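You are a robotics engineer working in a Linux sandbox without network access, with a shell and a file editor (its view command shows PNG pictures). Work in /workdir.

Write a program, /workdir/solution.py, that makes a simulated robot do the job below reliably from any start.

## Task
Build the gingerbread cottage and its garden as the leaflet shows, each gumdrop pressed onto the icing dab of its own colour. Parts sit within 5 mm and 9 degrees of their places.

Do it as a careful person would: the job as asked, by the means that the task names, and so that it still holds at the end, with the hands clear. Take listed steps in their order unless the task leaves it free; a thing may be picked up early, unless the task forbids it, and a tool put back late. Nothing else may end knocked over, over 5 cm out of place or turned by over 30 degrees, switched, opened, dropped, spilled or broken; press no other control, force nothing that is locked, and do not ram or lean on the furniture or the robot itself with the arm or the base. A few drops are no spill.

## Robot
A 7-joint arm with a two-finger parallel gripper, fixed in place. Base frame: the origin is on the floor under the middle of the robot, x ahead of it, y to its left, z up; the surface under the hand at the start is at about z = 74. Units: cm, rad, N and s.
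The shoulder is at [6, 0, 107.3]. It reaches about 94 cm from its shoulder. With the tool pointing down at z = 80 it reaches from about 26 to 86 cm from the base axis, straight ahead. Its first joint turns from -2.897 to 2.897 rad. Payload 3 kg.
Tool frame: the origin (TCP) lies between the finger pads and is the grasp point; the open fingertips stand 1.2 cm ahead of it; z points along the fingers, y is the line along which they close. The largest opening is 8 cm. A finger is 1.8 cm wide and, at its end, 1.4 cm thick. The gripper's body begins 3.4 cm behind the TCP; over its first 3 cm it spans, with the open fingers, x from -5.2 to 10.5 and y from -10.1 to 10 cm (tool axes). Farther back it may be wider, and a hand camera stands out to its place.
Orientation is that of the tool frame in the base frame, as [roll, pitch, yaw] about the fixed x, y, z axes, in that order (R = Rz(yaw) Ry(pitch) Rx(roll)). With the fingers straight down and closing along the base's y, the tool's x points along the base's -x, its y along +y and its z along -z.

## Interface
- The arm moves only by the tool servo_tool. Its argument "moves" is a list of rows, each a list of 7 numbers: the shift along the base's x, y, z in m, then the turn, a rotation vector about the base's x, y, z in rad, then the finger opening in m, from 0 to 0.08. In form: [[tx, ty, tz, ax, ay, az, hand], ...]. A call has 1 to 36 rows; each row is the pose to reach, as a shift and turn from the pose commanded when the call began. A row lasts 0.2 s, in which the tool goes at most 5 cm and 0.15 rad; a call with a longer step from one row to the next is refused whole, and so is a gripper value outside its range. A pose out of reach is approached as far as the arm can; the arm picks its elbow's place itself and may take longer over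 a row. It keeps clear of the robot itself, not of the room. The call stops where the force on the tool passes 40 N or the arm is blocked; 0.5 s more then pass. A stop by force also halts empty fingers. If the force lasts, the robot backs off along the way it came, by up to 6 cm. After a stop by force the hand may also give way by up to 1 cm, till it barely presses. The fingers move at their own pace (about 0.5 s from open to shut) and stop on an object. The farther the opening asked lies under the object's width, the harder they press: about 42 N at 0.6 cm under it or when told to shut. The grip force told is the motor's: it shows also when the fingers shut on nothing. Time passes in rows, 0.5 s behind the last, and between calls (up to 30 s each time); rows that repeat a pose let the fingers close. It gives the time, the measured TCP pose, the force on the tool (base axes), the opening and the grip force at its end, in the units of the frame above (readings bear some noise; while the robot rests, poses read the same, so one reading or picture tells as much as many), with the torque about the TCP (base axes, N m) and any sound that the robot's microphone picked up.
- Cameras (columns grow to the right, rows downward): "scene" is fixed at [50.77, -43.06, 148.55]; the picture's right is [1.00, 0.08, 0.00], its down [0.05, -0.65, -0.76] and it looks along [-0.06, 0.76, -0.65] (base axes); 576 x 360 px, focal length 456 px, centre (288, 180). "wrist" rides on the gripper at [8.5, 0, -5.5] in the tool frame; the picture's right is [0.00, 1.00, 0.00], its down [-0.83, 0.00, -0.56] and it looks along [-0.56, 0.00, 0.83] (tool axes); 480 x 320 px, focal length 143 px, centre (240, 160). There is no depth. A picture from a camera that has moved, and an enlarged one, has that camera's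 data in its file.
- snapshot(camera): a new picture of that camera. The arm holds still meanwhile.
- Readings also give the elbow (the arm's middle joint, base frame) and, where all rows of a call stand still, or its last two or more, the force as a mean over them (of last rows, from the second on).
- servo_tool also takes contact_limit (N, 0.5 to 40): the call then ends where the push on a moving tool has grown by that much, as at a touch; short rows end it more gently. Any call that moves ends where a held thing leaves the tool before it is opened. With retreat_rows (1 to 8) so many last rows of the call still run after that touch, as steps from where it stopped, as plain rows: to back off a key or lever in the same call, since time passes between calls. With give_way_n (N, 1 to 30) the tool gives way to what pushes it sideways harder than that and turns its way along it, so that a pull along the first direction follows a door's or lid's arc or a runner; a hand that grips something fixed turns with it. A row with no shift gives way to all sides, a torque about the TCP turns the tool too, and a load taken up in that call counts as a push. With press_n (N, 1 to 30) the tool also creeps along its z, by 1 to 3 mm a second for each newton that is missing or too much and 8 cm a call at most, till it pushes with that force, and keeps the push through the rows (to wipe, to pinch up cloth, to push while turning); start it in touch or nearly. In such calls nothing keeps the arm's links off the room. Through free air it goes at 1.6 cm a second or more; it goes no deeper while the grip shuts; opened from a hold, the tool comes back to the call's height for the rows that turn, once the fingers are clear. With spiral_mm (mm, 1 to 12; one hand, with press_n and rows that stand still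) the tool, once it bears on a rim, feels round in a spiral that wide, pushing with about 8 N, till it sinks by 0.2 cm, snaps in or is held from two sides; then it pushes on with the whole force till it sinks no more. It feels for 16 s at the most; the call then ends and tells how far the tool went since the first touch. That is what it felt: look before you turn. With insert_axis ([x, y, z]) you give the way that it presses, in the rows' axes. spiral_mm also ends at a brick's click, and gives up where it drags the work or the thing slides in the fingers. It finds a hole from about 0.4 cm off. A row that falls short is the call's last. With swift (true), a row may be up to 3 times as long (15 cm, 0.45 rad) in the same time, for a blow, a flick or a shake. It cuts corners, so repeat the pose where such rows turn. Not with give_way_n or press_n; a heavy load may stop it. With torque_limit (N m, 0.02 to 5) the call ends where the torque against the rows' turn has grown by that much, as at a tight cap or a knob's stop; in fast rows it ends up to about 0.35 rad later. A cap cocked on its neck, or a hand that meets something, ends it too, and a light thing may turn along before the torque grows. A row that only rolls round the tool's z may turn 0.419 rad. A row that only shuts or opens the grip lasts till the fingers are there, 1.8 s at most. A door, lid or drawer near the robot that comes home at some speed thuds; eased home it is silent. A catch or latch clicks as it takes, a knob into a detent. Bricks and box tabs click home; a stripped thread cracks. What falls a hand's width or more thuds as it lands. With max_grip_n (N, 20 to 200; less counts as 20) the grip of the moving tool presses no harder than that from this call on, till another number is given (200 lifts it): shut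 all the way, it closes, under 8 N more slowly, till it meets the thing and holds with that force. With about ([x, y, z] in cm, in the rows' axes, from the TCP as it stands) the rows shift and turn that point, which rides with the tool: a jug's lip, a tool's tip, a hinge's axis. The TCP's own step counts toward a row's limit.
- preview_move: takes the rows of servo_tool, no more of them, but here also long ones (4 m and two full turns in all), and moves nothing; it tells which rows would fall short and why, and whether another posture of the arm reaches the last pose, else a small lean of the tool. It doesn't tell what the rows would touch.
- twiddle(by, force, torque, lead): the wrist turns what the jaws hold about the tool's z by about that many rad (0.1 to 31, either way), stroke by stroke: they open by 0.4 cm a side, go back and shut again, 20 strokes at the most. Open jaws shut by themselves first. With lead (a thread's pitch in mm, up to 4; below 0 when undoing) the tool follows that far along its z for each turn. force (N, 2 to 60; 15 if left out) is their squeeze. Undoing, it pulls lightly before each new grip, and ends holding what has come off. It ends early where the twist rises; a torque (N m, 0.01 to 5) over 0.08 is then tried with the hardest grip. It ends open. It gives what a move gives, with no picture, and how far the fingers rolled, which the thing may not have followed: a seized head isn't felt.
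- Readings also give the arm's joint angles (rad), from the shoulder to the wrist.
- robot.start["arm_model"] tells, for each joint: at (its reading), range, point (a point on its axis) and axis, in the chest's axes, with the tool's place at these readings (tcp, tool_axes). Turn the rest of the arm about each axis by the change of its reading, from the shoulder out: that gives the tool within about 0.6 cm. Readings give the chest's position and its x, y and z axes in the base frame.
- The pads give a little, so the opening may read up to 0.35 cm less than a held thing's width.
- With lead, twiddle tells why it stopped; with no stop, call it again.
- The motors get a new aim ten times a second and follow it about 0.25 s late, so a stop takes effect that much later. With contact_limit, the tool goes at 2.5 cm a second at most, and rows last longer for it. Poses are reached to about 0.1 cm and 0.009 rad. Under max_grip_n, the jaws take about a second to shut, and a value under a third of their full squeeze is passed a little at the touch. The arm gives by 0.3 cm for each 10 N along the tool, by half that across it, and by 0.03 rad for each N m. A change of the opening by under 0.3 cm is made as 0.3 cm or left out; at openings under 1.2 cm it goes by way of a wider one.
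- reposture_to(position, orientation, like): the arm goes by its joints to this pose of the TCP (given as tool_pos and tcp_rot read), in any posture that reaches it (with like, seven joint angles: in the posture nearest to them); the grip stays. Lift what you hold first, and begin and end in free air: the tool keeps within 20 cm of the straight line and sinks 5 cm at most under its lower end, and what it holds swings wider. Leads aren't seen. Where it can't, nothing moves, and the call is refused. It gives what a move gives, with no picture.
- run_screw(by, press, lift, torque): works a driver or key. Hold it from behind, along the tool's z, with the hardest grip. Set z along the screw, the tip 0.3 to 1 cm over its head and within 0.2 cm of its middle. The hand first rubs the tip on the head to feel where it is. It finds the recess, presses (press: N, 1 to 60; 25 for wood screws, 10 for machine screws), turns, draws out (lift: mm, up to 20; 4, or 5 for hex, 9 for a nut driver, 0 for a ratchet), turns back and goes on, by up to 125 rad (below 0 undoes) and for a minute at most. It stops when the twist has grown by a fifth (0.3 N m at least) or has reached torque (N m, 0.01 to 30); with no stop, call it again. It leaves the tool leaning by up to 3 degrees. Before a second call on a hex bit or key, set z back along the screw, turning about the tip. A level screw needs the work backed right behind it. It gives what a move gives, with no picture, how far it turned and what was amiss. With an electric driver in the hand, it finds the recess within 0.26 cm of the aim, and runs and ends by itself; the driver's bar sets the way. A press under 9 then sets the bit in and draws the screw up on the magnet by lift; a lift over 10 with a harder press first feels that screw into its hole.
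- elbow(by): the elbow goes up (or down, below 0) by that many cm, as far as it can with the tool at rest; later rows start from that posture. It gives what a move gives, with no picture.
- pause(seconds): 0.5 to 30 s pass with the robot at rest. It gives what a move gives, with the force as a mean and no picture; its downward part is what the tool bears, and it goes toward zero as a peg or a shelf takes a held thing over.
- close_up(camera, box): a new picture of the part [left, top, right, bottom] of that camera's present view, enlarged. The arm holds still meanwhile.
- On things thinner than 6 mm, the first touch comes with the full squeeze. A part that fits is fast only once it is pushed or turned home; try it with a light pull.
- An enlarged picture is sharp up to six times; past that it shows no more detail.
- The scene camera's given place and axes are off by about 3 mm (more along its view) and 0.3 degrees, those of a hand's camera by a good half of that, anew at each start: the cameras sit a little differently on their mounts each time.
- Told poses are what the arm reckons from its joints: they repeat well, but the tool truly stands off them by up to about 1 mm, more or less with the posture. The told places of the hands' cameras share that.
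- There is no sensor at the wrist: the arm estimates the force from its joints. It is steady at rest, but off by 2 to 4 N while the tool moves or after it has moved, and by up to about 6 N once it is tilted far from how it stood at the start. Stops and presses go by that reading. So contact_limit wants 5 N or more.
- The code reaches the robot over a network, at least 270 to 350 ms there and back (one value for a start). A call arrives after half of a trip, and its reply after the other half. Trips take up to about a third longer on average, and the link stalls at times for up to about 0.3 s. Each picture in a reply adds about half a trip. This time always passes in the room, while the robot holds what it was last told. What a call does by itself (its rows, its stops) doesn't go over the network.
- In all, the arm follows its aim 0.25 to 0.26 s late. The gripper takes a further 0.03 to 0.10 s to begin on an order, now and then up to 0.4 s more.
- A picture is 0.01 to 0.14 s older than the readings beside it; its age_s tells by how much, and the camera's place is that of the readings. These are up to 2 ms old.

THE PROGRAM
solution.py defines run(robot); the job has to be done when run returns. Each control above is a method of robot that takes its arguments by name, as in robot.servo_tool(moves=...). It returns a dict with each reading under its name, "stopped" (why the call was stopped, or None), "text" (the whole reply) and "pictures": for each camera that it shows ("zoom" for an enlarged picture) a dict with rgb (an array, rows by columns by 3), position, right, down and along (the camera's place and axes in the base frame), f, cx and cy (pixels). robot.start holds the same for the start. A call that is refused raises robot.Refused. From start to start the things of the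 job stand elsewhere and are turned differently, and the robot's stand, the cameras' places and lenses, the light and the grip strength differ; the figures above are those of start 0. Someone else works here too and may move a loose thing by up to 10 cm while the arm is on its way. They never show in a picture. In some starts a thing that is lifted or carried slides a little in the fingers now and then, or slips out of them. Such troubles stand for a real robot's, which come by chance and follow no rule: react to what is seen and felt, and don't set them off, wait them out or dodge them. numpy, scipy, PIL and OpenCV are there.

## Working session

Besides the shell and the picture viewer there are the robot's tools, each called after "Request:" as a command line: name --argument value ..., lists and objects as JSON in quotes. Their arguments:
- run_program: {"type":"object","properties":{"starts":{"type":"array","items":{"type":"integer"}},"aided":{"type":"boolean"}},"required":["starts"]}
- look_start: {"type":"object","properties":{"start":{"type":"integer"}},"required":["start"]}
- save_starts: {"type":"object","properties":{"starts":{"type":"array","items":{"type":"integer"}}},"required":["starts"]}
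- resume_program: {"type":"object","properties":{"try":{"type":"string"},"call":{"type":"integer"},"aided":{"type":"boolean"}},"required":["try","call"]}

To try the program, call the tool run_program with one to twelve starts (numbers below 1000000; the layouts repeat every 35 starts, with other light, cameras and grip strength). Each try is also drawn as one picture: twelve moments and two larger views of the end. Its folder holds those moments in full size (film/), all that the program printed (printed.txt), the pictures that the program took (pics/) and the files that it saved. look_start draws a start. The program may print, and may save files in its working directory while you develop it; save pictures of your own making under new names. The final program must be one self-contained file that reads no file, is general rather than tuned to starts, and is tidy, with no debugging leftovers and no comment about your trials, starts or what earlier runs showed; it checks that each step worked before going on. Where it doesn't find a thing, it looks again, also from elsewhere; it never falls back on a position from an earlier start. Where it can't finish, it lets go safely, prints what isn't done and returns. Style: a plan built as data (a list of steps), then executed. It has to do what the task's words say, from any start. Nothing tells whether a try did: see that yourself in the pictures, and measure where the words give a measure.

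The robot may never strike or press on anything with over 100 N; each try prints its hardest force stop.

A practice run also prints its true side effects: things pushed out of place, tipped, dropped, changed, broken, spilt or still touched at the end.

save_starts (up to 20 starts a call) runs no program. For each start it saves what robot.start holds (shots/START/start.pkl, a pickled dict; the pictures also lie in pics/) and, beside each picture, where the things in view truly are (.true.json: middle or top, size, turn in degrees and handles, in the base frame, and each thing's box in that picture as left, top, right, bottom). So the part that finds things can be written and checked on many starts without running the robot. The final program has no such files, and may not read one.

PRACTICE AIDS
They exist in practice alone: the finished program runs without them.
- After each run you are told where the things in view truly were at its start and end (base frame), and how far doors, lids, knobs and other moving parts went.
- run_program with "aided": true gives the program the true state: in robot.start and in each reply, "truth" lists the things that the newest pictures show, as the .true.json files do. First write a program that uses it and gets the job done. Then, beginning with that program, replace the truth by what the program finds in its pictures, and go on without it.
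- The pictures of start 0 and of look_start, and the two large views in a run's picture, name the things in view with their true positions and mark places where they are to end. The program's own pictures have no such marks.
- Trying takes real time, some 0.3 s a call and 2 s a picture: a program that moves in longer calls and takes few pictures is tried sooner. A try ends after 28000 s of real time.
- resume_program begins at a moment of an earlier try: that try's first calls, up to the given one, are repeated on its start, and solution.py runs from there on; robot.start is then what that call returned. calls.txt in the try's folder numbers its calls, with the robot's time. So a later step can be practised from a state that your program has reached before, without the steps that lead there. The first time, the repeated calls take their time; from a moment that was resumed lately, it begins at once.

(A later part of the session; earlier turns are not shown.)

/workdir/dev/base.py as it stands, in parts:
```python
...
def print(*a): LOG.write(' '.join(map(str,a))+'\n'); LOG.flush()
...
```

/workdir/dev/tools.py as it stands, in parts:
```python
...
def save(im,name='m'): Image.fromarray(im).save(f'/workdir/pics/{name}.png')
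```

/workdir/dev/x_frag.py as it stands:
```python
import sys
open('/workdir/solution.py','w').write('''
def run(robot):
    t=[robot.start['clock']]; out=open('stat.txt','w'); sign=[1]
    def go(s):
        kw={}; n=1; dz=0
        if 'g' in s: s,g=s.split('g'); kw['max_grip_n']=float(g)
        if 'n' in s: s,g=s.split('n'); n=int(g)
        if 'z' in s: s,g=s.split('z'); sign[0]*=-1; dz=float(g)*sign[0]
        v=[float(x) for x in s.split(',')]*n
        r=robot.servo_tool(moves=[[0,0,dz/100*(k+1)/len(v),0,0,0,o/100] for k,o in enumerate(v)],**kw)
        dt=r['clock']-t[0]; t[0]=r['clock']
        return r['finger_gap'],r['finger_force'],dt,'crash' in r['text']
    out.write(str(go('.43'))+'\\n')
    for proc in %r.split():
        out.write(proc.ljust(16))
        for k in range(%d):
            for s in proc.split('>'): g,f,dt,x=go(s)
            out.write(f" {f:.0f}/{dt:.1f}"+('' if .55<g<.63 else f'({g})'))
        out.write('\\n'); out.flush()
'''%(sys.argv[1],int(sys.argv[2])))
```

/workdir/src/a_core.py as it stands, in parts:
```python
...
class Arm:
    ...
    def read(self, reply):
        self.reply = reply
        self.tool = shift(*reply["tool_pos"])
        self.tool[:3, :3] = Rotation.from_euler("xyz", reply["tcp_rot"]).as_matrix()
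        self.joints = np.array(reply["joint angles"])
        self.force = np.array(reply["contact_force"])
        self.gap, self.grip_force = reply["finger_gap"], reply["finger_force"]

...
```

Request:
resume_program --try "137_start165" --call 84 --aided true

```text
start 165: the program ran to its end; ended at 181 s after 12 calls; force stops 0; side effects: gb gable1 broken; picture: runs/139_start165/film.png
truly, at the start (base frame, cm): iced cake board middle [46.6, 54.2, 75.1], turned -39.0 degrees; gingerbread side wall middle [28.7, 70.6, 78.2], turned 47.0 degrees; doorway gable middle [23.2, 75.9, 79.7], turned 47.0 degrees; gingerbread roof panel middle [15.0, 58.2, 75.0], turned 57.0 degrees; gingerbread fence middle [63.2, 41.2, 76.9], turned 58.0 degrees; gingerbread side wall middle [31.5, 68.0, 78.2], turned 47.0 degrees; window gable middle [26.0, 73.3, 79.7], turned 47.0 degrees; gingerbread roof panel middle [7.0, 73.7, 75.0], turned -53.0 degrees; gingerbread fence middle [66.3, 39.3, 76.9], turned 58.0 degrees; forked tree half middle [75.5, 33.6, 78.8], turned 58.0 degrees; pointed tree half middle [72.4, 35.5, 79.1], turned 58.0 degrees; red gingerbread door middle [69.4, 37.4, 77.3], turned 58.0 degrees; wafer roll middle [63.5, 9.3, 74.7], turned -89.0 degrees; red gumdrop middle [37.4, 34.5, 75.0], turned -15.0 degrees; yellow gumdrop middle [29.6, 37.8, 75.0], turned -78.0 degrees; green gumdrop middle [55.6, 35.0, 75.5], turned 47.0 degrees
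truly, at the end (base frame, cm): iced cake board middle [46.6, 54.2, 75.1], turned -39.0 degrees; gingerbread side wall middle [48.5, 57.0, 78.4], turned 51.0 degrees; doorway gable middle [23.2, 75.9, 79.7], turned 47.0 degrees; gingerbread fence middle [63.2, 41.2, 76.9], turned 58.0 degrees; gingerbread side wall middle [42.0, 62.3, 78.4], turned 51.0 degrees; window gable middle [3.5, -2011.7, -5995.1], turned 47.0 degrees; gingerbread roof panel middle [7.0, 73.7, 75.0], turned -53.0 degrees; gingerbread fence middle [66.3, 39.3, 76.9], turned 58.0 degrees; forked tree half middle [75.5, 33.6, 78.8], turned 58.0 degrees; pointed tree half middle [72.4, 35.5, 79.1], turned 58.0 degrees; red gingerbread door middle [69.4, 37.4, 77.3], turned 58.0 degrees; wafer roll middle [63.5, 9.3, 74.7], turned -89.0 degrees; red gumdrop middle [37.4, 34.5, 75.0], turned -15.0 degrees; yellow gumdrop middle [29.6, 37.8, 75.0], turned -78.0 degrees; green gumdrop middle [55.6, 35.0, 75.5], turned 47.0 degrees; purple gumdrop middle [45.0, 20.8, 75.0], turned 17.0 degrees
1.5:1.5/0.1/1.1 1.0:0.99/0.1/1.0 .42,.49:0.41/0.1/1.2X 1.5:1.5/0.0/1.0 1.0:0.99/0.1/1.0 .42,.49:0.41/0.0/1.2 1.5:1.5/0.0/1.2 1.0:0.99/0.1/1.2 .42,.49:0.41/0.0/1.4 1.5:1.5/0.1/1.2 1.0:0.99/0.1/1.2 .42,.49:0.41/0.1/1.4
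```

Request:
resume_program --try "137_start190" --call 304 --aided true

```text
start 190: the program ran to its end; ended at 639 s after 12 calls; force stops 0; side effects: gb fence0 broken; bit~0/0 is still touched; picture: runs/140_start190/film.png
truly, at the start (base frame, cm): iced cake board middle [36.5, 42.6, 75.1], turned 116.0 degrees; gingerbread side wall middle [24.0, 67.2, 78.2], turned 45.0 degrees; doorway gable middle [18.6, 72.6, 79.7], turned 45.0 degrees; gingerbread roof panel middle [12.0, 58.5, 75.0], turned 41.0 degrees; gingerbread fence middle [59.3, 35.5, 76.9], turned 45.0 degrees; gingerbread side wall middle [26.7, 64.6, 78.2], turned 45.0 degrees; window gable middle [21.3, 69.9, 79.7], turned 45.0 degrees; gingerbread roof panel middle [3.3, 77.4, 75.0], turned -100.0 degrees; gingerbread fence middle [61.8, 33.0, 76.9], turned 45.0 degrees; forked tree half middle [69.4, 25.3, 78.8], turned 45.0 degrees; pointed tree half middle [66.9, 27.9, 79.1], turned 45.0 degrees; red gingerbread door middle [64.3, 30.4, 77.3], turned 45.0 degrees; wafer roll middle [74.2, 14.5, 74.7], turned -41.0 degrees; red gumdrop middle [64.2, 13.8, 75.0], turned 164.0 degrees; yellow gumdrop middle [57.7, 13.2, 75.3], turned -112.0 degrees; green gumdrop middle [67.8, 38.5, 75.0], turned -53.0 degrees
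truly, at the end (base frame, cm): iced cake board middle [36.5, 42.6, 75.1], turned 116.0 degrees; doorway gable middle [39.7, 39.1, 80.9], turned 115.0 degrees; gingerbread roof panel middle [33.6, 40.7, 83.9], turned -64.0 degrees; gingerbread fence middle [141.4, -1873.8, -5997.9], turned 45.0 degrees; gingerbread side wall middle [37.2, 33.3, 78.4], turned -154.0 degrees; gingerbread roof panel middle [37.2, 33.4, 83.9], turned 116.0 degrees; gingerbread fence middle [49.4, 37.6, 77.1], turned 115.0 degrees; forked tree half middle [27.7, 48.2, 79.0], turned 116.0 degrees; pointed tree half middle [27.7, 48.2, 80.3], turned -154.0 degrees; red gingerbread door middle [42.2, 38.5, 77.5], turned 26.0 degrees; wafer roll middle [35.4, 37.0, 86.6], turned -64.0 degrees; red gumdrop middle [64.2, 13.8, 75.0], turned 164.0 degrees; yellow gumdrop middle [57.7, 13.2, 75.3], turned -112.0 degrees; narrow slotted block middle [64.3, 30.5, 75.0], turned -45.0 degrees; blue sweet tile middle [56.4, 22.4, 74.5], turned -45.0 degrees; leaflet middle [60.7, 69.3, 87.3], turned -48.0 degrees
1.5:1.5/0.1/1.2 1.0:1.01/0.0/1.2 .42,.49:0.59/4.6/1.4 1.5:1.5/0.1/1.2 1.0:1.01/0.1/1.2 .42,.49:0.59/5.2/1.2 1.5:1.5/0.0/1.4 1.0:1.01/0.0/1.0 .42,.49:0.73/22.1/1.2X 1.5:1.5/0.0/1.2 1.0:1.01/0.1/1.2 .42,.49:0.66/22.1/1.5
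```

```bash
cd /workdir && for r in 120 121 122 123 124 125 126 127 128 129; do for d in runs/${r}_*; do echo "== $d"; cat $d/stat.txt 2>/dev/null | cut -c1-110 | head -34; cut -c1-300 $d/printed.txt | head -8; done; done 2>&1 | head -230
```

```text
== runs/120_start182
wall 0 m.76,a.45 0.81 0.59 9.2 1.4 0
wall 1 m.76,a.45 0.81 0.59 9.6 1.5 0
wall 2 m.76,a.45 0.81 0.41 0.0 1.2 1
wall 0 u.55 1.0 0.57 7.8 1.0 0
wall 1 u.55 0.97 0.41 0.0 1.3 1
window 0 y.15 1.0 0.41 0.1 1.5 1
doorway 0 m.70,a.39 0.59 0.59 17.0 1.9 1
== runs/120_start185
wall 0 m.76,a.45 0.8 0.61 6.0 1.5 0
wall 1 m.76,a.45 0.8 0.61 7.0 1.5 0
wall 2 m.76,a.45 0.8 0.61 5.6 1.6 0
wall 3 m.76,a.45 0.8 0.42 0.0 1.5 1
wall 0 u.55 0.99 0.61 5.1 1.4 0
wall 1 u.55 0.99 0.42 0.1 1.3 1
window 0 y.15 0.99 0.0 5.5 1.0 1
doorway 0 m.70,a.39 0.61 0.61 10.8 1.7 1
== runs/121_start182
wall 0 p1.0,m.66,a.28 0.65/0.1 0.19 0.0 1.6 1
wall 0 m.70,a.28 0.62/0.1 0.19 0.0 1.4 1
window 0 p1.0,m.66,a.2 0.65/0.0 0.0 8.4 1.3 1
doorway 0 m.76,a.45,u.8 0.81/0.1 0.59 8.4 1.5 0
doorway 1 m.76,a.45,u.8 0.78/0.0 0.57 9.5 1.5 0
doorway 2 m.76,a.45,u.8 0.78/0.0 0.57 9.1 1.5 1
0:0.0/8.3 1.5:1.51/1.2 1.0:1.0/1.0 0.66:0.59/1.5 0.28:0.32/1.4 1.5:1.51/1.2 1.0:1.03/1.2 0.66:0.62/1.2 0.34:0.43/1.5 1.5:1.51/1.2 1.0:1.03/1.2 0.6:0.57/1.4 0.2:0.14/1.4 
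0:0.0/1.5 1.5:1.51/1.2 0.7:0.59/1.2 0.38:0.35/1.2 1.5:1.46/1.0 0.7:0.73/1.2 0.3:0.24/1.3 1.5:1.54/1.2 0.9:0.86/1.4 0.5:0.51/1.2 1.5:1.51/1.2 0.85:0.84/1.2 0.52:0.46/1.4 
0:0.0/1.2 0.7:0.59/1.2 0.38:0.38/1.2 0:0.0/1.0 0.8:0.81/1.2 0.46:0.46/1.5 0:0.0/1.2 0.9:1.0/1.1 0.46:0.41/1.2 0:0.0/1.2 1.1:1.11/1.2 0.46:0.41/1.2 0:0.0/1.2 1.2:1.19/1.2 0.46:0.41/1.2 
0:0.0/1.1 1.5:1.51/1.2 1.3:1.19/1.5 0.43:0.41/1.4 1.5:1.51/1.0 1.2:1.19/1.5 0.75:0.81/0.9 0.43:0.38/1.5 1.5:1.46/1.2 1.4:1.46/1.0 0.75:0.76/1.0 0.43:0.46/1.4 1.6:1.57/1.2 0.75:0.73/1.2 0.43:0.46/1.4 
== runs/121_start185
wall 0 p1.0,m.66,a.28 0.61/0.3 0.19 0.0 1.6 1
skip wall the big rack isn't in sight
skip window gable the big rack isn't in sight
skip doorway gable the big rack isn't in sight
0:0.0/8.5 1.5:1.48/1.3 1.0:0.99/1.0 0.66:0.61/1.6 0.28:0.19/2.0 1.5:1.48/1.3 1.0:0.99/1.3 0.66:0.68/1.5 0.34:0.3/1.5 1.5:1.52/1.3 1.0:1.03/1.2 0.6:0.57/1.2 0.2:0.19/1.5 
0:0.0/1.1 1.5:1.48/1.2 0.7:0.61/1.2 0.38:0.38/1.5 1.5:1.48/1.2 0.7:0.8/1.3 0.3:0.3/1.3 1.5:1.48/1.2 0.9:0.99/1.3 0.5:0.57/1.2 1.5:1.44/1.2 0.85:0.91/1.3 0.52:0.46/1.2 
0:0.0/1.2 0.7:0.61/1.2 0.38:0.42/1.6 0:0.0/1.5 0.8:0.8/1.2 0.46:0.38/1.3 0:0.0/1.0 0.9:0.99/1.0 0.46:0.42/1.2 0:0.0/1.1 1.1:1.1/1.0 0.46:0.42/1.3 0:0.0/1.0 1.2:1.22/1.2 0.46:0.42/1.2 
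0:0.0/1.0 1.5:1.48/1.4 1.3:1.22/1.6 0.43:0.42/1.1 1.5:1.48/1.4 1.2:1.22/1.0 0.75:0.8/1.3 0.43:0.42/1.5 1.5:1.48/1.2 1.4:1.48/1.1 0.75:0.8/1.2 0.43:0.38/1.2 1.6:1.6/1.1 0.75:0.76/1.2 0.43:0.53/1.5 
== runs/122_start182
wall 0 u-1.2 1.0/0.1 0.41 0.0 1.8 1
wall 0 a.51 1.0/0.0 0.59 0.1 1.8 1
window 0 m.76,a.5 0.81/0.1 0.59 8.7 1.5 0
window 1 m.76,a.5 0.81/0.1 0.41 0.2 1.3 1
doorway 0 m.66,a.35 0.62/1.1 0.59 21.5 1.5 1
== runs/122_start185
wall 0 a.51 0.99/0.0 0.61 0.1 2.1 1
wall 0 u-1.2 0.99/0.1 0.42 0.0 1.3 1
window 0 r.09 0.99/0.0 0.42 0.1 1.3 1
doorway 0 m0,g20 1.48/0.0 0.61 27.9 1.7 1
== runs/123_start182
.43:0.59/12.8/1.7X
1.0:1.0/0.0/1.2 .43:0.59/42.9/1.0
1.0:1.0/0.1/1.2 .43:0.59/43.0/1.2
1.0:1.0/0.1/1.2 .43:0.59/13.3/1.7
1.0:1.0/0.1/1.2 .43:0.59/13.4/1.7
1.0:1.0/0.1/1.2 .43:0.59/13.2/1.7
1.0:1.0/0.0/1.2 .43:0.59/43.1/1.0
1.0:1.0/0.0/1.2 .43:0.59/12.8/1.7
1.0:1.0/0.0/1.2 .43:0.59/43.2/1.4
1.0:1.0/0.1/1.1 .35:0.59/21.9/1.9
1.0:1.0/0.1/1.2 .35:0.59/21.6/1.5
1.0:1.0/0.0/1.5 .35:0.59/21.4/1.9
.8:0.81/0.0/1.4 .43:0.59/42.7/1.5
.8:0.81/0.1/1.5 .43:0.59/43.2/1.2
.8:0.81/0.1/1.2 .43:0.59/12.9/1.5
.8:0.81/0.1/1.2 .43:0.59/12.5/1.5
1.0:1.0/0.0/1.1 .5:0.59/6.3/1.4
1.0:1.0/0.1/1.2 .5:0.59/8.8/1.7
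1.0:1.0/0.0/1.2 .5:0.59/43.0/1.2
1.2:1.19/0.1/1.4 .43:0.59/12.9/1.8
1.2:1.19/0.0/1.2 .43:0.59/43.0/1.0
1.2:1.19/0.1/1.5 .43:0.59/13.5/1.7
== runs/124_start185
.43:0.61/8.4/1.8X
1.0:0.99/0.1/1.5 .43:0.61/27.6/1.0
1.0:0.99/0.0/1.2 .43:0.61/27.8/1.3
1.0:0.99/0.1/1.3 .43:0.61/28.1/1.2
1.0:0.99/0.0/1.3 .43:0.61/28.5/1.0
1.0:0.99/0.1/1.5 .43:0.61/9.0/1.8
1.0:0.99/0.0/1.3 .43:0.61/27.9/1.4
1.0:0.99/0.1/1.2 .43:0.61/8.7/1.8
1.0:0.99/0.1/1.2 .43:0.61/8.4/1.8
1.0:0.99/0.0/1.4 .35:0.61/14.5/1.6
1.0:0.99/0.0/1.4 .35:0.61/14.5/2.0
1.0:0.99/0.0/1.2 .35:0.61/13.6/2.0
.8:0.8/0.1/1.5 .43:0.61/27.8/1.5
.8:0.8/0.1/1.2 .43:0.61/8.1/1.7
.8:0.8/0.0/1.2 .43:0.61/27.9/1.5
.8:0.8/0.1/1.3 .43:0.61/8.2/1.6
1.0:0.99/0.1/1.2 .5:0.61/5.2/1.8
1.0:0.99/0.1/1.2 .5:0.61/5.7/1.8
1.0:0.99/0.1/1.2 .5:0.61/5.7/2.1
1.2:1.22/0.1/1.8 .43:0.61/27.8/1.4
1.2:1.22/0.0/1.5 .43:0.61/8.7/1.8
1.2:1.22/0.0/1.5 .43:0.61/8.5/1.8
== runs/125_start182
(0.59, 12.8, 1.6999999999999886, True)
1.0>.43          43/1.0 43/1.2 13/1.7 13/1.7 13/1.7
1.0>.46          9/1.0 8/1.2 9/1.1 9/1.2 9/1.0
1.0>.40          17/1.9 17/1.7 43/1.0 17/1.9 17/1.6
1.0>.55          0/5.8 6/1.4 1/5.8 0/5.8 0/5.8
1.0>.43z.05      43/1.0 43/1.0 13/1.7 43/1.4 12/1.8
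1.0>.5z.05       9/1.7 43/1.2 9/1.9 8/1.9 8/2.1
1.0>.55z.05      6/1.1 6/1.4 1/1.2 6/1.3 42/1.6
1.0>.38z.05      17/1.9 18/1.8 17/1.7 17/1.5 17/1.8
1.0>.43z.05n3    13/2.1 13/1.9 13/2.1 13/2.0 13/1.9
1.0>.43n2        13/1.9 13/1.8 12/1.9 13/1.9 12/1.8
1.0>.43z.15      13/1.5 12/1.5 13/1.5 12/1.5 13/1.5
1.5>.43          43/1.2 13/1.7 43/1.0 43/1.1 43/1.4
1.5>.5           9/1.2 8/1.2 8/1.2 9/1.4 8/1.2
1.5>.5z.05       9/1.2 8/1.0 8/1.2 9/1.2 8/1.2
1.0>.7,.43z.05   11/1.9 43/2.3 11/1.4 13/1.8 43/1.9
1.0>.43,.6z.05   9/1.4 8/1.1 9/1.4 9/1.2 8/1.2
1.0>.6           0/1.4(0.65) 0/1.5 0/1.2(0.65) 0/1.3(0.68) 0/1.5
1.0>.6>.5        9/1.5 0/1.0(0.65) 9/1.5 8/1.7 9/1.7
1.0>.43g20       43/1.0 43/1.1 13/1.8 13/1.7 42/1.2
1.0>.5g20        8/1.9 0/1.8(0.7) 7/1.0 0/1.2(0.81) 43/2.2
1.0>0g20         21/1.7 22/1.7 22/1.7 21/1.7 21/1.7
1.0>.43z.05g20   43/1.0 13/1.7 44/1.0 12/1.7 43/1.2
1.0>.5z.05g20    43/1.9 0/1.2(0.78) 0/2.0(0.81) 43/1.9 43/2.0
== runs/126_start181
(0.77, 32.2, 1.0999999999999943, True)
1.0>.43          0/1.3(0.45) 0/1.2(0.46) 0/1.5(0.5) 0/1.3(0.38) 0/1.3(0.5)
1.0>.46          0/1.3(0.45) 0/1.1(0.48) 0/1.5(0.51) 0/1.3(0.42) 0/1.3(0.42)
1.0>.40          0/1.0(0.45) 0/1.2(0.5) 0/1.1(0.35) 0/1.2(0.5) 0/1.0(0.35)
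1.0>.55          0/1.6(0.46) 0/1.6 0/1.6 0/1.5(0.46) 0/1.5
1.0>.43z.05      0/1.7(0.5) 0/1.3(0.38) 0/1.3(0.38) 0/1.5(0.51) 0/1.3(0.43)
1.0>.5z.05       0/1.1(0.46) 0/1.5(0.43) 0/1.1(0.45) 0/1.5(0.4) 0/1.4(0.42)
1.0>.55z.05      0/1.5 0/1.6 0/1.3(0.46) 0/1.5(0.48) 0/1.5(0.51)
1.0>.38z.05      0/1.5(0.42) 0/1.2(0.42) 0/1.2(0.45) 0/1.3(0.3) 0/1.3(0.38)
1.0>.43z.05n3    0/1.6(0.35) 0/1.9(0.45) 0/1.8(0.5) 0/1.7(0.37) 0/1.8(0.43)
1.0>.43n2        0/1.3(0.46) 0/1.7(0.37) 0/1.5(0.4) 0/1.3(0.4) 0/1.3(0.4)
1.0>.43z.15      0/1.0(0.4) 0/1.1(0.4) 0/1.1(0.42) 0/1.6(0.42) 0/1.1(0.43)
1.5>.43          0/1.5(0.46) 0/1.2(0.53) 0/1.3(0.46) 0/1.2(0.51) 0/1.1(0.43)
1.5>.5           0/1.2(0.46) 0/1.3(0.54) 0/1.1(0.46) 0/1.3(0.54) 0/1.1(0.5)
1.5>.5z.05       0/1.3 0/1.3 0/1.1 0/1.2(0.54) 0/1.3(0.5)
1.0>.7,.43z.05   0/2.0(0.35) 0/1.5(0.43) 0/1.4(0.46) 0/2.0(1.23) 0/1.4(0.5)
1.0>.43,.6z.05   0/1.3(0.64) 0/1.4(0.5) 0/2.0(0.66) 0/2.0(0.64) 0/1.3(0.48)
1.0>.6           0/1.6 0/1.6 0/1.6(0.67) 0/1.5(0.51) 0/1.4
1.0>.6>.5        0/1.1(0.66) 0/1.1(0.64) 0/1.1(0.67) 0/1.5(0.42) 0/1.1
1.0>.43g20       0/1.0(0.43) 0/1.3(0.46) 0/2.9(0.45) 0/1.2(0.5) 0/1.5(0.37)
1.0>.5g20        0/1.3(0.88) 0/2.1(0.69) 0/1.2(0.75) 0/1.3(0.45) 0/1.9(0.66)
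1.0>0g20         30/1.1(0.0) 11/1.3(0.0) 23/1.1(0.0) 23/1.2(0.0) 23/1.3(0.0)
1.0>.43z.05g20   0/1.1(0.4) 0/1.3(0.4) 0/1.3(0.4) 0/1.1(0.4) 0/1.2(0.4)
1.0>.5z.05g20    0/2.0(0.42) 0/1.1(0.45) 0/1.3(0.48) 0/1.3(0.85) 0/1.3(0.67)
== runs/127_start182
(0.59, 12.8, 1.6999999999999886, True)
1.0>.43,.6z.05   9/1.2 8/1.2 9/1.3 9/1.2 9/1.2 9/1.4
1.0>.43,.55z.05  43/1.4 43/1.4 44/1.2 43/1.4 43/1.4 44/1.2
1.0>.43,.5z.05   9/1.3 8/1.4 9/1.2 8/1.4 9/1.4 8/1.4
1.0>.43,.46z.05  13/1.9 13/1.8 13/1.9 12/1.9 13/1.8 12/1.9
1.0>.35,.6z.05   1/1.9 0/2.1 0/2.2 0/2.2 0/1.7 0/1.9
1.0>.35,.5z.05   9/2.0 9/1.9 9/1.2 8/1.2 9/1.8 8/1.9
1.0>.25,.6z.05   17/1.2 17/1.4 17/1.3 18/1.4 18/1.2 18/1.3
1.0>.43,.6       9/1.4 8/1.2 8/1.3 8/1.4 9/1.2 9/1.4
1.0>.43,.6z.3    8/1.1 8/1.2 9/1.2 8/1.2 8/1.2 9/1.1
1.5>.43,.6z.05   9/1.4 8/1.2 1/1.9 0/1.9 0/1.9 0/2.3
1.5>.35,.6z.05   1/1.7 0/2.1 0/1.7 0/2.1 0/2.1 0/2.2
1.5>.43,.5z.05   9/1.4 9/1.3 9/1.4 8/1.4 8/1.3 9/1.4
.8>.43,.6z.05    0/1.8 0/1.9 0/1.8 0/1.8(0.65) 0/2.2 0/1.8
1.2>.43,.6z.05   0/2.0 1/1.7 0/1.9 1/1.9 1/1.7 0/1.9
1.0>.43,.6z.05>.6n8z.1
Traceback (most recent call last):
  File "solution.py", line 17, in run
    for s in proc.split('>'): g,f,dt,x=go(s)
                                       ~~^^^
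== runs/128_start185
(0.61, 8.4, 1.8000000000000114, True)
1.0>.43,.6z.05   5/1.2 6/1.4 6/1.4 6/1.4 5/1.5 6/1.4
1.0>.43,.55z.05  28/1.3 28/1.2 28/1.4 28/1.4 28/1.3 28/1.3
1.0>.43,.5z.05   6/1.5 6/1.2 6/1.5 6/1.5 6/1.4 6/1.2
1.0>.43,.46z.05  8/1.9 8/2.0 8/2.2 8/1.9 8/2.0 8/1.9
1.0>.35,.6z.05   6/1.3 6/1.2 0/2.2 0/2.6 0/2.0(0.65) 9/1.3
1.0>.35,.5z.05   6/2.1 5/2.4 5/1.3 6/1.9 6/1.7 5/1.2
1.0>.25,.6z.05   11/1.5 11/1.4 11/1.2 12/1.4 11/1.5 11/1.2
1.0>.43,.6       6/1.3 5/1.5 5/1.2 6/1.2 6/1.4 6/1.2
1.0>.43,.6z.3    5/1.2 5/1.2 6/1.3 6/1.3 6/1.2 6/1.3
1.5>.43,.6z.05   6/1.2 6/1.4 6/1.4 0/2.2 2/1.8 0/2.0
1.5>.35,.6z.05   1/1.7 0/2.2 0/2.2 0/2.1 1/2.3 0/2.1
1.5>.43,.5z.05   5/1.2 5/1.4 6/1.5 6/1.4 6/1.5 5/1.5
.8>.43,.6z.05    0/1.8 0/2.2 0/2.0 5/1.4 0/1.8 0/1.7
1.2>.43,.6z.05   4/1.3 0/2.0 1/2.0 2/2.0 1/1.7 2/2.3
1.0>.43,.6z.05>.6n8z.1
Traceback (most recent call last):
  File "solution.py", line 17, in run
    for s in proc.split('>'): g,f,dt,x=go(s)
                                       ~~^^^
== runs/129_start182
(0.59, 12.8, 1.6999999999999886, True)
1.0>.43,.47z.3   13/1.9 42/1.1 13/1.8 13/1.7 13/1.7 43/1.3
1.0>.43,.48z.3   9/1.2 9/1.2 9/1.2 9/1.2 9/1.2 8/1.2
1.0>.43,.49z.3   8/1.2 9/1.2 8/1.2 9/1.2 9/1.2 9/1.2
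1.0>.43,.51z.3   9/1.2 8/1.2 8/1.2 8/1.1 9/1.7 9/1.2
1.0>.43,.52z.3   9/1.1 9/1.2 8/1.2 8/1.2 9/1.2 9/1.7
1.0>.43,.53z.3   9/1.2 9/1.2 8/1.2 9/1.2 9/1.2 9/1.2
1.0>.43,.54z.3   4/1.7 5/1.7 4/1.7 4/1.7 4/1.6 5/1.8
1.0>.41,.46z.3   9/1.2 8/1.2 9/1.2 9/1.2 9/1.2 8/1.2
1.0>.40,.47z.3   8/1.2 9/1.2 9/1.1 8/1.2 8/1.2 8/1.2
1.0>.40,.49z.3   8/1.2 8/1.2 9/1.2 9/1.2 8/1.2 8/1.2
1.0>.43,.49      8/1.4 8/1.4 9/1.4 8/1.4 9/1.4 8/1.4
1.0>.42,.49      8/1.2 9/1.2 8/1.3 8/1.4 9/1.2 9/1.2
1.0>.45,.5       9/1.4 9/1.4 9/1.2 8/1.4 9/1.4 9/1.2
1.0>.44          12/1.0 13/1.2 13/1.2 13/1.0 13/1.7 12/1.1
1.0>.45          8/1.2 13/1.0 9/1.0 13/1.6 9/1.2 13/1.0
1.0>.47          8/0.9 9/1.2 8/1.0 9/1.0 8/1.1 9/1.2
1.0>.48          9/1.2 9/1.6 10/1.2 9/1.8 8/1.7 9/1.4
1.0>.49          9/1.7 6/1.2 9/1.2 6/1.2 9/1.2 6/1.1
1.3>.43,.49      9/1.4 9/1.4 9/1.3 8/1.3 8/1.4 8/1.4
1.3>1.0>.43,.49  8/1.3 9/1.4 8/1.4 8/1.4 9/1.4 8/1.3
1.5>.43,.49      9/1.4 8/1.2 9/1.3 8/1.4 8/1.4 8/1.3
1.0>.43,.49>.49z.2n8>.49>.49z.2n8 9/2.4 8/2.4 9/2.3 8/2.4 8/2.4 8/2.3
```

```bash
cd /workdir && cat > solution.py <<'EOF'
def run(robot):
    def go(*v,dz=0):
        r=robot.servo_tool(moves=[[0,0,dz/100,0,0,0,o/100] for o in v])
        print(f"{v}{dz or ''}:{r['finger_gap']}/{r['finger_force']}"+('X' if 'crash' in r['text'] else ''),end=' ')
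    robot.close_up(camera='wrist',box=[200,185,280,245])
    go(1.0,dz=-1.0)
    for k in range(3): go(.42,.49); go(1.5); go(1.0)
    go(1.0,dz=1.0)
    robot.close_up(camera='wrist',box=[200,185,280,245])
    for k in range(4): go(.42,.49); go(1.5); go(1.0)
EOF
```

```text
(no output)
```

Request:
resume_program --try "137_start165" --call 84 --aided true

```text
start 165: the program ran to its end; ended at 196 s after 25 calls; force stops 0; side effects: gb gable1 broken; picture: runs/141_start165/film.png
truly, at the start (base frame, cm): iced cake board middle [46.6, 54.2, 75.1], turned -39.0 degrees; gingerbread side wall middle [28.7, 70.6, 78.2], turned 47.0 degrees; doorway gable middle [23.2, 75.9, 79.7], turned 47.0 degrees; gingerbread roof panel middle [15.0, 58.2, 75.0], turned 57.0 degrees; gingerbread fence middle [63.2, 41.2, 76.9], turned 58.0 degrees; gingerbread side wall middle [31.5, 68.0, 78.2], turned 47.0 degrees; window gable middle [26.0, 73.3, 79.7], turned 47.0 degrees; gingerbread roof panel middle [7.0, 73.7, 75.0], turned -53.0 degrees; gingerbread fence middle [66.3, 39.3, 76.9], turned 58.0 degrees; forked tree half middle [75.5, 33.6, 78.8], turned 58.0 degrees; pointed tree half middle [72.4, 35.5, 79.1], turned 58.0 degrees; red gingerbread door middle [69.4, 37.4, 77.3], turned 58.0 degrees; wafer roll middle [63.5, 9.3, 74.7], turned -89.0 degrees; red gumdrop middle [37.4, 34.5, 75.0], turned -15.0 degrees; yellow gumdrop middle [29.6, 37.8, 75.0], turned -78.0 degrees; green gumdrop middle [55.6, 35.0, 75.5], turned 47.0 degrees
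truly, at the end (base frame, cm): iced cake board middle [46.6, 54.2, 75.1], turned -39.0 degrees; gingerbread side wall middle [48.5, 57.0, 78.4], turned 51.0 degrees; doorway gable middle [23.2, 75.9, 79.7], turned 47.0 degrees; gingerbread fence middle [63.2, 41.2, 76.9], turned 58.0 degrees; gingerbread side wall middle [42.0, 62.3, 78.4], turned 51.0 degrees; window gable middle [3.6, -2011.7, -5995.1], turned 47.0 degrees; gingerbread roof panel middle [7.0, 73.7, 75.0], turned -53.0 degrees; gingerbread fence middle [66.3, 39.3, 76.9], turned 58.0 degrees; forked tree half middle [75.5, 33.6, 78.8], turned 58.0 degrees; pointed tree half middle [72.4, 35.5, 79.1], turned 58.0 degrees; red gingerbread door middle [69.4, 37.4, 77.3], turned 58.0 degrees; wafer roll middle [63.5, 9.3, 74.7], turned -89.0 degrees; red gumdrop middle [37.4, 34.5, 75.0], turned -15.0 degrees; yellow gumdrop middle [29.6, 37.8, 75.0], turned -78.0 degrees; green gumdrop middle [55.6, 35.0, 75.5], turned 47.0 degrees; purple gumdrop middle [45.0, 20.8, 75.0], turned 17.0 degrees
(1.0,)-1.0:0.99/0.1 (0.42, 0.49):0.41/0.0X (1.5,):1.5/0.1 (1.0,):0.99/0.0 (0.42, 0.49):0.41/0.1 (1.5,):1.5/0.0 (1.0,):0.99/0.0 (0.42, 0.49):0.41/0.1 (1.5,):1.5/0.0 (1.0,):0.99/0.0 (1.0,)1.0:0.99/0.1 (0.42, 0.49):0.41/0.1 (1.5,):1.5/0.1 (1.0,):0.99/0.2 (0.42, 0.49):0.41/0.0 (1.5,):1.5/0.1 (1.0,):0.99/0.0 (0.42, 0.49):0.41/0.0 (1.5,):1.5/0.0 (1.0,):0.99/0.1 (0.42, 0.49):0.41/0.1 (1.5,):1.5/0.1 (1.0,):0.99/0.0
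```

Request:
resume_program --try "137_start163" --call 109 --aided true

```text
start 163: the program ran to its end; ended at 245 s after 25 calls; force stops 0; side effects: gb gable0 broken; picture: runs/142_start163/film.png
truly, at the start (base frame, cm): iced cake board middle [48.7, 44.6, 75.1], turned -48.0 degrees; gingerbread side wall middle [35.7, 67.6, 78.2], turned 23.0 degrees; doorway gable middle [32.8, 74.6, 79.7], turned 23.0 degrees; gingerbread roof panel middle [22.4, 55.3, 75.0], turned 21.0 degrees; gingerbread fence middle [74.7, 39.5, 76.9], turned 26.0 degrees; gingerbread side wall middle [37.2, 64.1, 78.2], turned 23.0 degrees; window gable middle [34.2, 71.1, 79.7], turned 23.0 degrees; gingerbread roof panel middle [16.1, 82.7, 75.0], turned -71.0 degrees; gingerbread fence middle [76.3, 36.2, 76.9], turned 26.0 degrees; forked tree half middle [81.1, 26.5, 78.8], turned 26.0 degrees; pointed tree half middle [79.5, 29.8, 79.1], turned 26.0 degrees; red gingerbread door middle [77.9, 33.0, 77.3], turned 26.0 degrees; wafer roll middle [41.4, 25.8, 74.7], turned -130.0 degrees; red gumdrop middle [55.2, 24.1, 75.0], turned 162.0 degrees; yellow gumdrop middle [28.2, 40.3, 75.0], turned -168.0 degrees; green gumdrop middle [57.8, 15.7, 75.0], turned 34.0 degrees
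truly, at the end (base frame, cm): iced cake board middle [48.7, 44.6, 75.1], turned -48.0 degrees; gingerbread side wall middle [51.1, 47.1, 78.4], turned 42.0 degrees; doorway gable middle [290.3, -1732.4, -5995.1], turned 23.0 degrees; gingerbread fence middle [74.7, 39.5, 76.9], turned 26.0 degrees; gingerbread side wall middle [45.4, 53.3, 78.4], turned 42.0 degrees; window gable middle [51.8, 53.4, 80.9], turned 132.0 degrees; gingerbread roof panel middle [16.1, 82.7, 75.0], turned -71.0 degrees; gingerbread fence middle [76.3, 36.2, 76.9], turned 26.0 degrees; forked tree half middle [81.1, 26.5, 78.8], turned 26.0 degrees; pointed tree half middle [79.5, 29.8, 79.1], turned 26.0 degrees; red gingerbread door middle [77.9, 33.0, 77.3], turned 26.0 degrees; wafer roll middle [41.4, 25.8, 74.7], turned -130.0 degrees; red gumdrop middle [55.2, 24.1, 75.0], turned 162.0 degrees; green gumdrop middle [57.8, 15.7, 75.0], turned 34.0 degrees; purple gumdrop middle [69.2, 28.5, 75.5], turned -56.0 degrees; wide slotted block middle [35.0, 69.3, 75.0], turned -68.0 degrees
(1.0,)-1.0:1.0/0.2 (0.42, 0.49):0.59/4.6 (1.5,):1.52/0.1 (1.0,):1.0/0.1 (0.42, 0.49):0.59/5.1 (1.5,):1.52/0.0 (1.0,):1.0/0.1 (0.42, 0.49):0.59/5.1 (1.5,):1.52/0.0 (1.0,):1.0/0.0 (1.0,)1.0:1.0/0.0 (0.42, 0.49):0.67/21.7X (1.5,):1.48/0.0 (1.0,):0.96/0.1 (0.42, 0.49):0.52/0.1 (1.5,):1.52/0.1 (1.0,):1.0/0.1 (0.42, 0.49):0.44/0.0 (1.5,):1.52/0.1 (1.0,):1.04/0.2 (0.42, 0.49):0.44/0.0 (1.5,):1.44/0.0 (1.0,):0.93/0.0
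```

```bash
cd /workdir && python3 - <<'EOF'
import glob
from PIL import Image
fs=sorted(glob.glob('/workdir/runs/141*/pics/*zoom*.png'))[-2:]+sorted(glob.glob('/workdir/runs/142*/pics/*zoom*.png'))[-2:]
ims=[Image.open(f).convert('RGB').resize((520,390)) for f in fs]
M=Image.new('RGB',(1040,780))
for k,i in enumerate(ims): M.paste(i,(520*(k%2),390*(k//2)))
M.save('/workdir/pics/m.png')
EOF
```

```text
(no output)
```

View /workdir/pics/m.png

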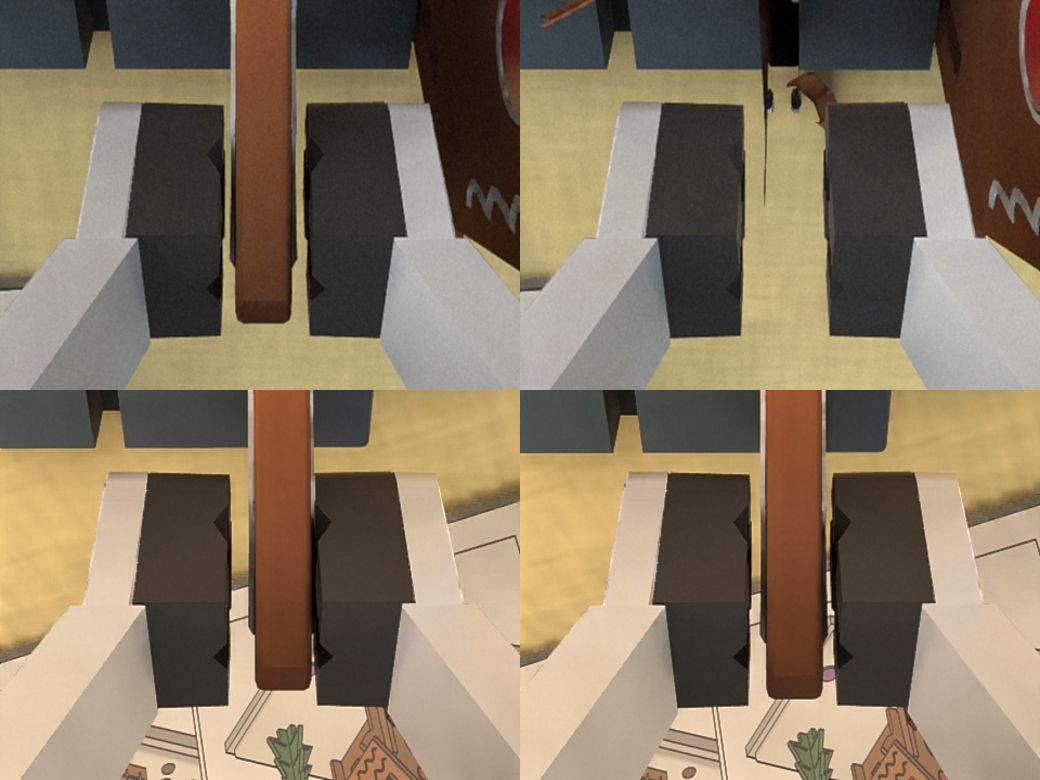

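```bash
cd /workdir && cat > dev/x_jit.py <<'EOF'
"""x_jit.py 'proc*n proc*n' [jitter]: closures with a jittered hand until a break. proc = a>b>c,d ; prefix H homes above first"""
import sys
open('/workdir/solution.py','w').write('''
import numpy as np
from scipy.spatial.transform import Rotation
def run(robot):
    t=[robot.start['clock']]; rng=np.random.default_rng(1); at=np.zeros(3); M=Rotation.from_euler('xyz',robot.start['tcp_rot']).as_matrix()
    def call(rows):
        r=robot.servo_tool(moves=[[*(np.array(d,float)/100).tolist(),0,0,0,o/100] for d,o in rows]); r['dt']=r['clock']-t[0]; t[0]=r['clock']; return r
    Z=np.zeros(3)
    for item in %r.split():
        proc,n=item.split('*'); out=proc+' '
        home=proc[0]=='H'; proc=proc.lstrip('H')
        for k in range(int(n)):
            to=M@(rng.normal(0,1,3)*[1,.2,1]*%f); steps=proc.split('>'); o=float(steps[0])
            if home and k==0:
                call([(Z,1.5),(Z,1.5),([0,0,1.7],1.5),([0,0,3.5],1.5)]); call([(Z,0)]); call([(Z,o)]); call([([0,0,-z],o) for z in (1,2,2.5,3,3.5,3.5)])
            call([(Z,o),(Z,o),(to-at,o),(to-at,o)]); at=to
            for s in steps[1:]:
                r=call([(Z,float(x)) for x in s.split(',')])
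                if 'crash' in r['text']: break
                if s is not steps[-1]: g=r['finger_gap']
            out+=f"{g if len(steps)>2 else ''}>{r['finger_force']}/{r['dt']:.1f} "
            if 'crash' in r['text']: print(out,'X',s,r['finger_gap']); return
        print(out)
'''%(sys.argv[1],float(sys.argv[2]) if len(sys.argv)>2 else 0))
EOF
python3 dev/x_jit.py '1.5>.8>.42,.49*8 H1.5>1.0>.47*6 H1.5>.42,.49*6 H1.5>1.0>.42,.49*6' .05
```

```text
(no output)
```

Request:
resume_program --try "137_start165" --call 84 --aided true

```text
start 165: the program ran to its end; ended at 214 s after 31 calls; force stops 0; side effects: gb gable1 broken; bit~0/0 is still touched; picture: runs/143_start165/film.png
truly, at the start (base frame, cm): iced cake board middle [46.6, 54.2, 75.1], turned -39.0 degrees; gingerbread side wall middle [28.7, 70.6, 78.2], turned 47.0 degrees; doorway gable middle [23.2, 75.9, 79.7], turned 47.0 degrees; gingerbread roof panel middle [15.0, 58.2, 75.0], turned 57.0 degrees; gingerbread fence middle [63.2, 41.2, 76.9], turned 58.0 degrees; gingerbread side wall middle [31.5, 68.0, 78.2], turned 47.0 degrees; window gable middle [26.0, 73.3, 79.7], turned 47.0 degrees; gingerbread roof panel middle [7.0, 73.7, 75.0], turned -53.0 degrees; gingerbread fence middle [66.3, 39.3, 76.9], turned 58.0 degrees; forked tree half middle [75.5, 33.6, 78.8], turned 58.0 degrees; pointed tree half middle [72.4, 35.5, 79.1], turned 58.0 degrees; red gingerbread door middle [69.4, 37.4, 77.3], turned 58.0 degrees; wafer roll middle [63.5, 9.3, 74.7], turned -89.0 degrees; red gumdrop middle [37.4, 34.5, 75.0], turned -15.0 degrees; yellow gumdrop middle [29.6, 37.8, 75.0], turned -78.0 degrees; green gumdrop middle [55.6, 35.0, 75.5], turned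 47.0 degrees
truly, at the end (base frame, cm): iced cake board middle [46.6, 54.2, 75.1], turned -39.0 degrees; gingerbread side wall middle [48.5, 57.0, 78.4], turned 51.0 degrees; doorway gable middle [23.2, 75.9, 79.7], turned 47.0 degrees; gingerbread fence middle [63.2, 41.2, 76.9], turned 58.0 degrees; gingerbread side wall middle [42.0, 62.3, 78.4], turned 51.0 degrees; window gable middle [3.5, -2011.7, -5995.1], turned 47.0 degrees; gingerbread roof panel middle [7.0, 73.7, 75.0], turned -53.0 degrees; gingerbread fence middle [66.3, 39.3, 76.9], turned 58.0 degrees; forked tree half middle [75.5, 33.6, 78.8], turned 58.0 degrees; pointed tree half middle [72.4, 35.5, 79.1], turned 58.0 degrees; red gingerbread door middle [69.4, 37.4, 77.3], turned 58.0 degrees; wafer roll middle [63.5, 9.3, 74.7], turned -89.0 degrees; red gumdrop middle [37.4, 34.5, 75.0], turned -15.0 degrees; yellow gumdrop middle [29.6, 37.8, 75.0], turned -78.0 degrees; green gumdrop middle [55.6, 35.0, 75.5], turned 47.0 degrees; purple gumdrop middle [45.0, 20.8, 75.0], turned 17.0 degrees
1.5>.8>.42,.49 0.8>5.0/1.8 0.8>5.1/2.0 0.8>5.8/1.4 0.8>5.5/1.8 0.8>5.7/1.5 0.8>5.3/1.8 0.8>5.7/1.8 0.8>5.2/1.4 
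H1.5>1.0>.47 0.99>0.1/1.2  X .47 0.41
```

Request:
resume_program --try "137_start163" --call 109 --aided true

```text
start 163: the program ran to its end; ended at 263 s after 31 calls; force stops 0; side effects: gb gable0 broken; bit~0/6 is still touched; picture: runs/144_start163/film.png
truly, at the start (base frame, cm): iced cake board middle [48.7, 44.6, 75.1], turned -48.0 degrees; gingerbread side wall middle [35.7, 67.6, 78.2], turned 23.0 degrees; doorway gable middle [32.8, 74.6, 79.7], turned 23.0 degrees; gingerbread roof panel middle [22.4, 55.3, 75.0], turned 21.0 degrees; gingerbread fence middle [74.7, 39.5, 76.9], turned 26.0 degrees; gingerbread side wall middle [37.2, 64.1, 78.2], turned 23.0 degrees; window gable middle [34.2, 71.1, 79.7], turned 23.0 degrees; gingerbread roof panel middle [16.1, 82.7, 75.0], turned -71.0 degrees; gingerbread fence middle [76.3, 36.2, 76.9], turned 26.0 degrees; forked tree half middle [81.1, 26.5, 78.8], turned 26.0 degrees; pointed tree half middle [79.5, 29.8, 79.1], turned 26.0 degrees; red gingerbread door middle [77.9, 33.0, 77.3], turned 26.0 degrees; wafer roll middle [41.4, 25.8, 74.7], turned -130.0 degrees; red gumdrop middle [55.2, 24.1, 75.0], turned 162.0 degrees; yellow gumdrop middle [28.2, 40.3, 75.0], turned -168.0 degrees; green gumdrop middle [57.8, 15.7, 75.0], turned 34.0 degrees
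truly, at the end (base frame, cm): iced cake board middle [48.7, 44.6, 75.1], turned -48.0 degrees; gingerbread side wall middle [51.1, 47.1, 78.4], turned 42.0 degrees; doorway gable middle [290.3, -1732.4, -5995.1], turned 22.0 degrees; gingerbread fence middle [74.7, 39.5, 76.9], turned 26.0 degrees; gingerbread side wall middle [45.4, 53.3, 78.4], turned 42.0 degrees; window gable middle [51.8, 53.4, 80.9], turned 132.0 degrees; gingerbread roof panel middle [16.1, 82.7, 75.0], turned -71.0 degrees; gingerbread fence middle [76.3, 36.2, 76.9], turned 26.0 degrees; forked tree half middle [81.1, 26.5, 78.8], turned 26.0 degrees; pointed tree half middle [79.5, 29.8, 79.1], turned 26.0 degrees; red gingerbread door middle [77.9, 33.0, 77.3], turned 26.0 degrees; wafer roll middle [41.4, 25.8, 74.7], turned -130.0 degrees; red gumdrop middle [55.2, 24.1, 75.0], turned 162.0 degrees; green gumdrop middle [57.8, 15.7, 75.0], turned 34.0 degrees; purple gumdrop middle [69.2, 28.5, 75.5], turned -56.0 degrees; wide slotted block middle [35.0, 69.3, 75.0], turned -68.0 degrees
1.5>.8>.42,.49 0.81>4.7/1.8 0.81>5.2/1.7 0.81>3.9/1.4 0.81>5.0/1.9 0.81>4.6/1.7 0.81>5.2/1.8 0.81>4.8/1.8 0.81>4.7/1.9 
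H1.5>1.0>.47 1.0>23.1/1.4  X .47 0.59
```

```bash
cd /workdir && python3 dev/x_frag.py "1.5>.8>.42,.49 1.5>.8>.42,.49z.05 1.5>.8>.42z.05 1.5>.8>.47 1.5>.8>.47z.05 1.5>.8>.45,.5 1.5>.8>.45,.5z.05 1.5>.75>.42,.49 1.5>.75>.42,.49z.05 1.5>.85>.42,.49 1.5>.9>.42,.49 1.5>.7>.42,.49 1.5>.7>.38,.49 1.5>1.2>.8>.42,.49 1.2>.8>.42,.49 1.5>.8>.42,.52 1.5>.8>.5 1.5>.8>.42,.49,.49z.05 1.5>.8>.42,.49,.49,.49z.05" 5; python3 - <<'EOF'
s=open('/workdir/solution.py').read()
s=s.replace("for s in proc.split('>'): g,f,dt,x=go(s)","g=0\n            for s in proc.split('>'): g0=g; g,f,dt,x=go(s)").replace('''f" {f:.0f}/{dt:.1f}"''','''f" {g0}>{f:.0f}/{dt:.1f}"''').replace('ljust(16)','ljust(28)')
open('/workdir/solution.py','w').write(s); open('/tmp/frag_t.py','w').write(s)
EOF
```

```text
(no output)
```

Request:
resume_program --try "119_start182" --call 77 --aided true

```text
start 182: the program ran to its end; ended at 549 s after 291 calls; force stops 0; side effects: gb wall0 broken; gb gable0 broken; gb wall1 broken; gb gable1 broken; gb gable0 is still touched; picture: runs/145_start182/film.png
truly, at the start (base frame, cm): iced cake board middle [42.8, 43.3, 75.1], turned -51.0 degrees; gingerbread side wall middle [24.8, 60.1, 78.2], turned 39.0 degrees; doorway gable middle [20.1, 66.0, 79.7], turned 39.0 degrees; gingerbread roof panel middle [-1.6, 68.9, 75.0], turned -123.0 degrees; gingerbread fence middle [67.7, 30.5, 76.9], turned 41.0 degrees; gingerbread side wall middle [27.2, 57.1, 78.2], turned 39.0 degrees; window gable middle [22.4, 63.0, 79.7], turned 39.0 degrees; gingerbread roof panel middle [13.4, 79.7, 75.0], turned -24.0 degrees; gingerbread fence middle [70.1, 27.8, 76.9], turned 41.0 degrees; forked tree half middle [77.2, 19.6, 78.8], turned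 41.0 degrees; pointed tree half middle [74.8, 22.4, 79.1], turned 41.0 degrees; red gingerbread door middle [72.5, 25.1, 77.3], turned 41.0 degrees; wafer roll middle [77.1, 8.7, 74.7], turned 158.0 degrees; red gumdrop middle [69.1, 3.1, 75.0], turned -178.0 degrees; yellow gumdrop middle [37.1, 25.6, 75.0], turned -160.0 degrees; green gumdrop middle [56.9, 13.6, 75.5], turned -89.0 degrees
truly, at the end (base frame, cm): iced cake board middle [42.8, 43.3, 75.1], turned -51.0 degrees; gingerbread side wall middle [357.4, -1665.2, -5996.6], turned 38.0 degrees; doorway gable middle [20.1, 66.0, 79.7], turned 38.0 degrees; gingerbread roof panel middle [-1.6, 68.9, 75.0], turned -123.0 degrees; gingerbread fence middle [67.7, 30.5, 76.9], turned 41.0 degrees; gingerbread side wall middle [74.6, -1948.1, -5996.6], turned 39.0 degrees; window gable middle [3.9, -2018.8, -5995.1], turned 38.0 degrees; gingerbread roof panel middle [13.4, 79.7, 75.0], turned -24.0 degrees; gingerbread fence middle [70.1, 27.8, 76.9], turned 41.0 degrees; forked tree half middle [77.2, 19.6, 78.8], turned 41.0 degrees; pointed tree half middle [74.8, 22.4, 79.1], turned 41.0 degrees; red gingerbread door middle [72.5, 25.1, 77.3], turned 41.0 degrees; wafer roll middle [77.1, 8.7, 74.7], turned 158.0 degrees; red gumdrop middle [69.1, 3.1, 75.0], turned -178.0 degrees; yellow gumdrop middle [37.1, 25.6, 75.0], turned -160.0 degrees; green gumdrop middle [56.9, 13.6, 75.5], turned -89.0 degrees
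```

```bash
cd /workdir && cat runs/145*/stat.txt
```

```text
(0.59, 12.8, 1.6999999999999886, True)
1.5>.8>.42,.49               0.81>8/1.8 0.81>8/1.8 0.81>9/1.8 0.81>8/1.8 0.81>9/1.6
1.5>.8>.42,.49z.05           0.81>8/1.8 0.81>8/1.8 0.81>9/1.4 0.81>8/1.8 0.81>8/1.6
1.5>.8>.42z.05               0.81>43/1.2 0.81>43/1.5 0.81>43/1.4 0.81>11/1.4 0.81>43/1.2
1.5>.8>.47                   0.81>9/1.4 0.81>10/1.5 0.81>9/1.2 0.81>10/1.5 0.81>9/1.2
1.5>.8>.47z.05               0.81>9/1.7 0.81>9/1.2 0.81>10/1.2 0.81>9/1.1 0.81>8/1.5
1.5>.8>.45,.5                0.81>9/1.8 0.81>9/1.7 0.81>9/1.8 0.81>8/1.7 0.81>10/1.4
1.5>.8>.45,.5z.05            0.81>8/1.8 0.81>8/1.8 0.81>9/1.8 0.81>8/1.7 0.81>9/1.4
1.5>.75>.42,.49              0.81>9/1.8 0.81>9/1.4 0.81>9/1.6 0.81>8/1.8 0.81>8/1.8
1.5>.75>.42,.49z.05          0.81>8/1.8 0.81>8/1.8 0.81>8/1.8 0.81>9/1.4 0.81>8/2.1
1.5>.85>.42,.49              0.81>10/1.4 0.81>8/1.8 0.81>9/1.4 0.81>8/1.7 0.81>8/1.4
1.5>.9>.42,.49               1.0>9/1.2 1.0>9/1.4 1.0>9/1.2 1.0>8/1.4 1.0>9/1.2
1.5>.7>.42,.49               0.59>9/1.3 0.59>8/1.4 0.59>8/1.4 0.59>8/1.4 0.59>8/1.4
1.5>.7>.38,.49               0.59>8/1.3 0.59>8/1.4 0.59>9/1.4 0.59>9/1.4 0.59>8/1.4
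1.5>1.2>.8>.42,.49           0.81>9/1.7 0.81>9/1.8 0.81>8/1.8 0.81>8/1.8 0.81>11/1.4
1.2>.8>.42,.49               0.81>8/1.8 0.81>8/1.8 0.81>8/1.8 0.81>9/1.8 0.81>9/1.6
1.5>.8>.42,.52               0.81>9/1.4 0.81>5/2.5 0.81>4/2.4 0.81>8/1.6 0.81>9/1.5
1.5>.8>.5                    0.81>8/1.5 0.81>9/1.2 0.81>8/1.5 0.81>9/1.2 0.81>9/1.4
1.5>.8>.42,.49,.49z.05       0.81>8/2.0 0.81>8/1.9 0.81>10/1.6 0.81>8/2.0 0.81>8/2.0
1.5>.8>.42,.49,.49,.49z.05   0.81>9/2.2 0.81>9/2.2 0.81>9/2.2 0.81>9/2.1 0.81>9/2.2
```

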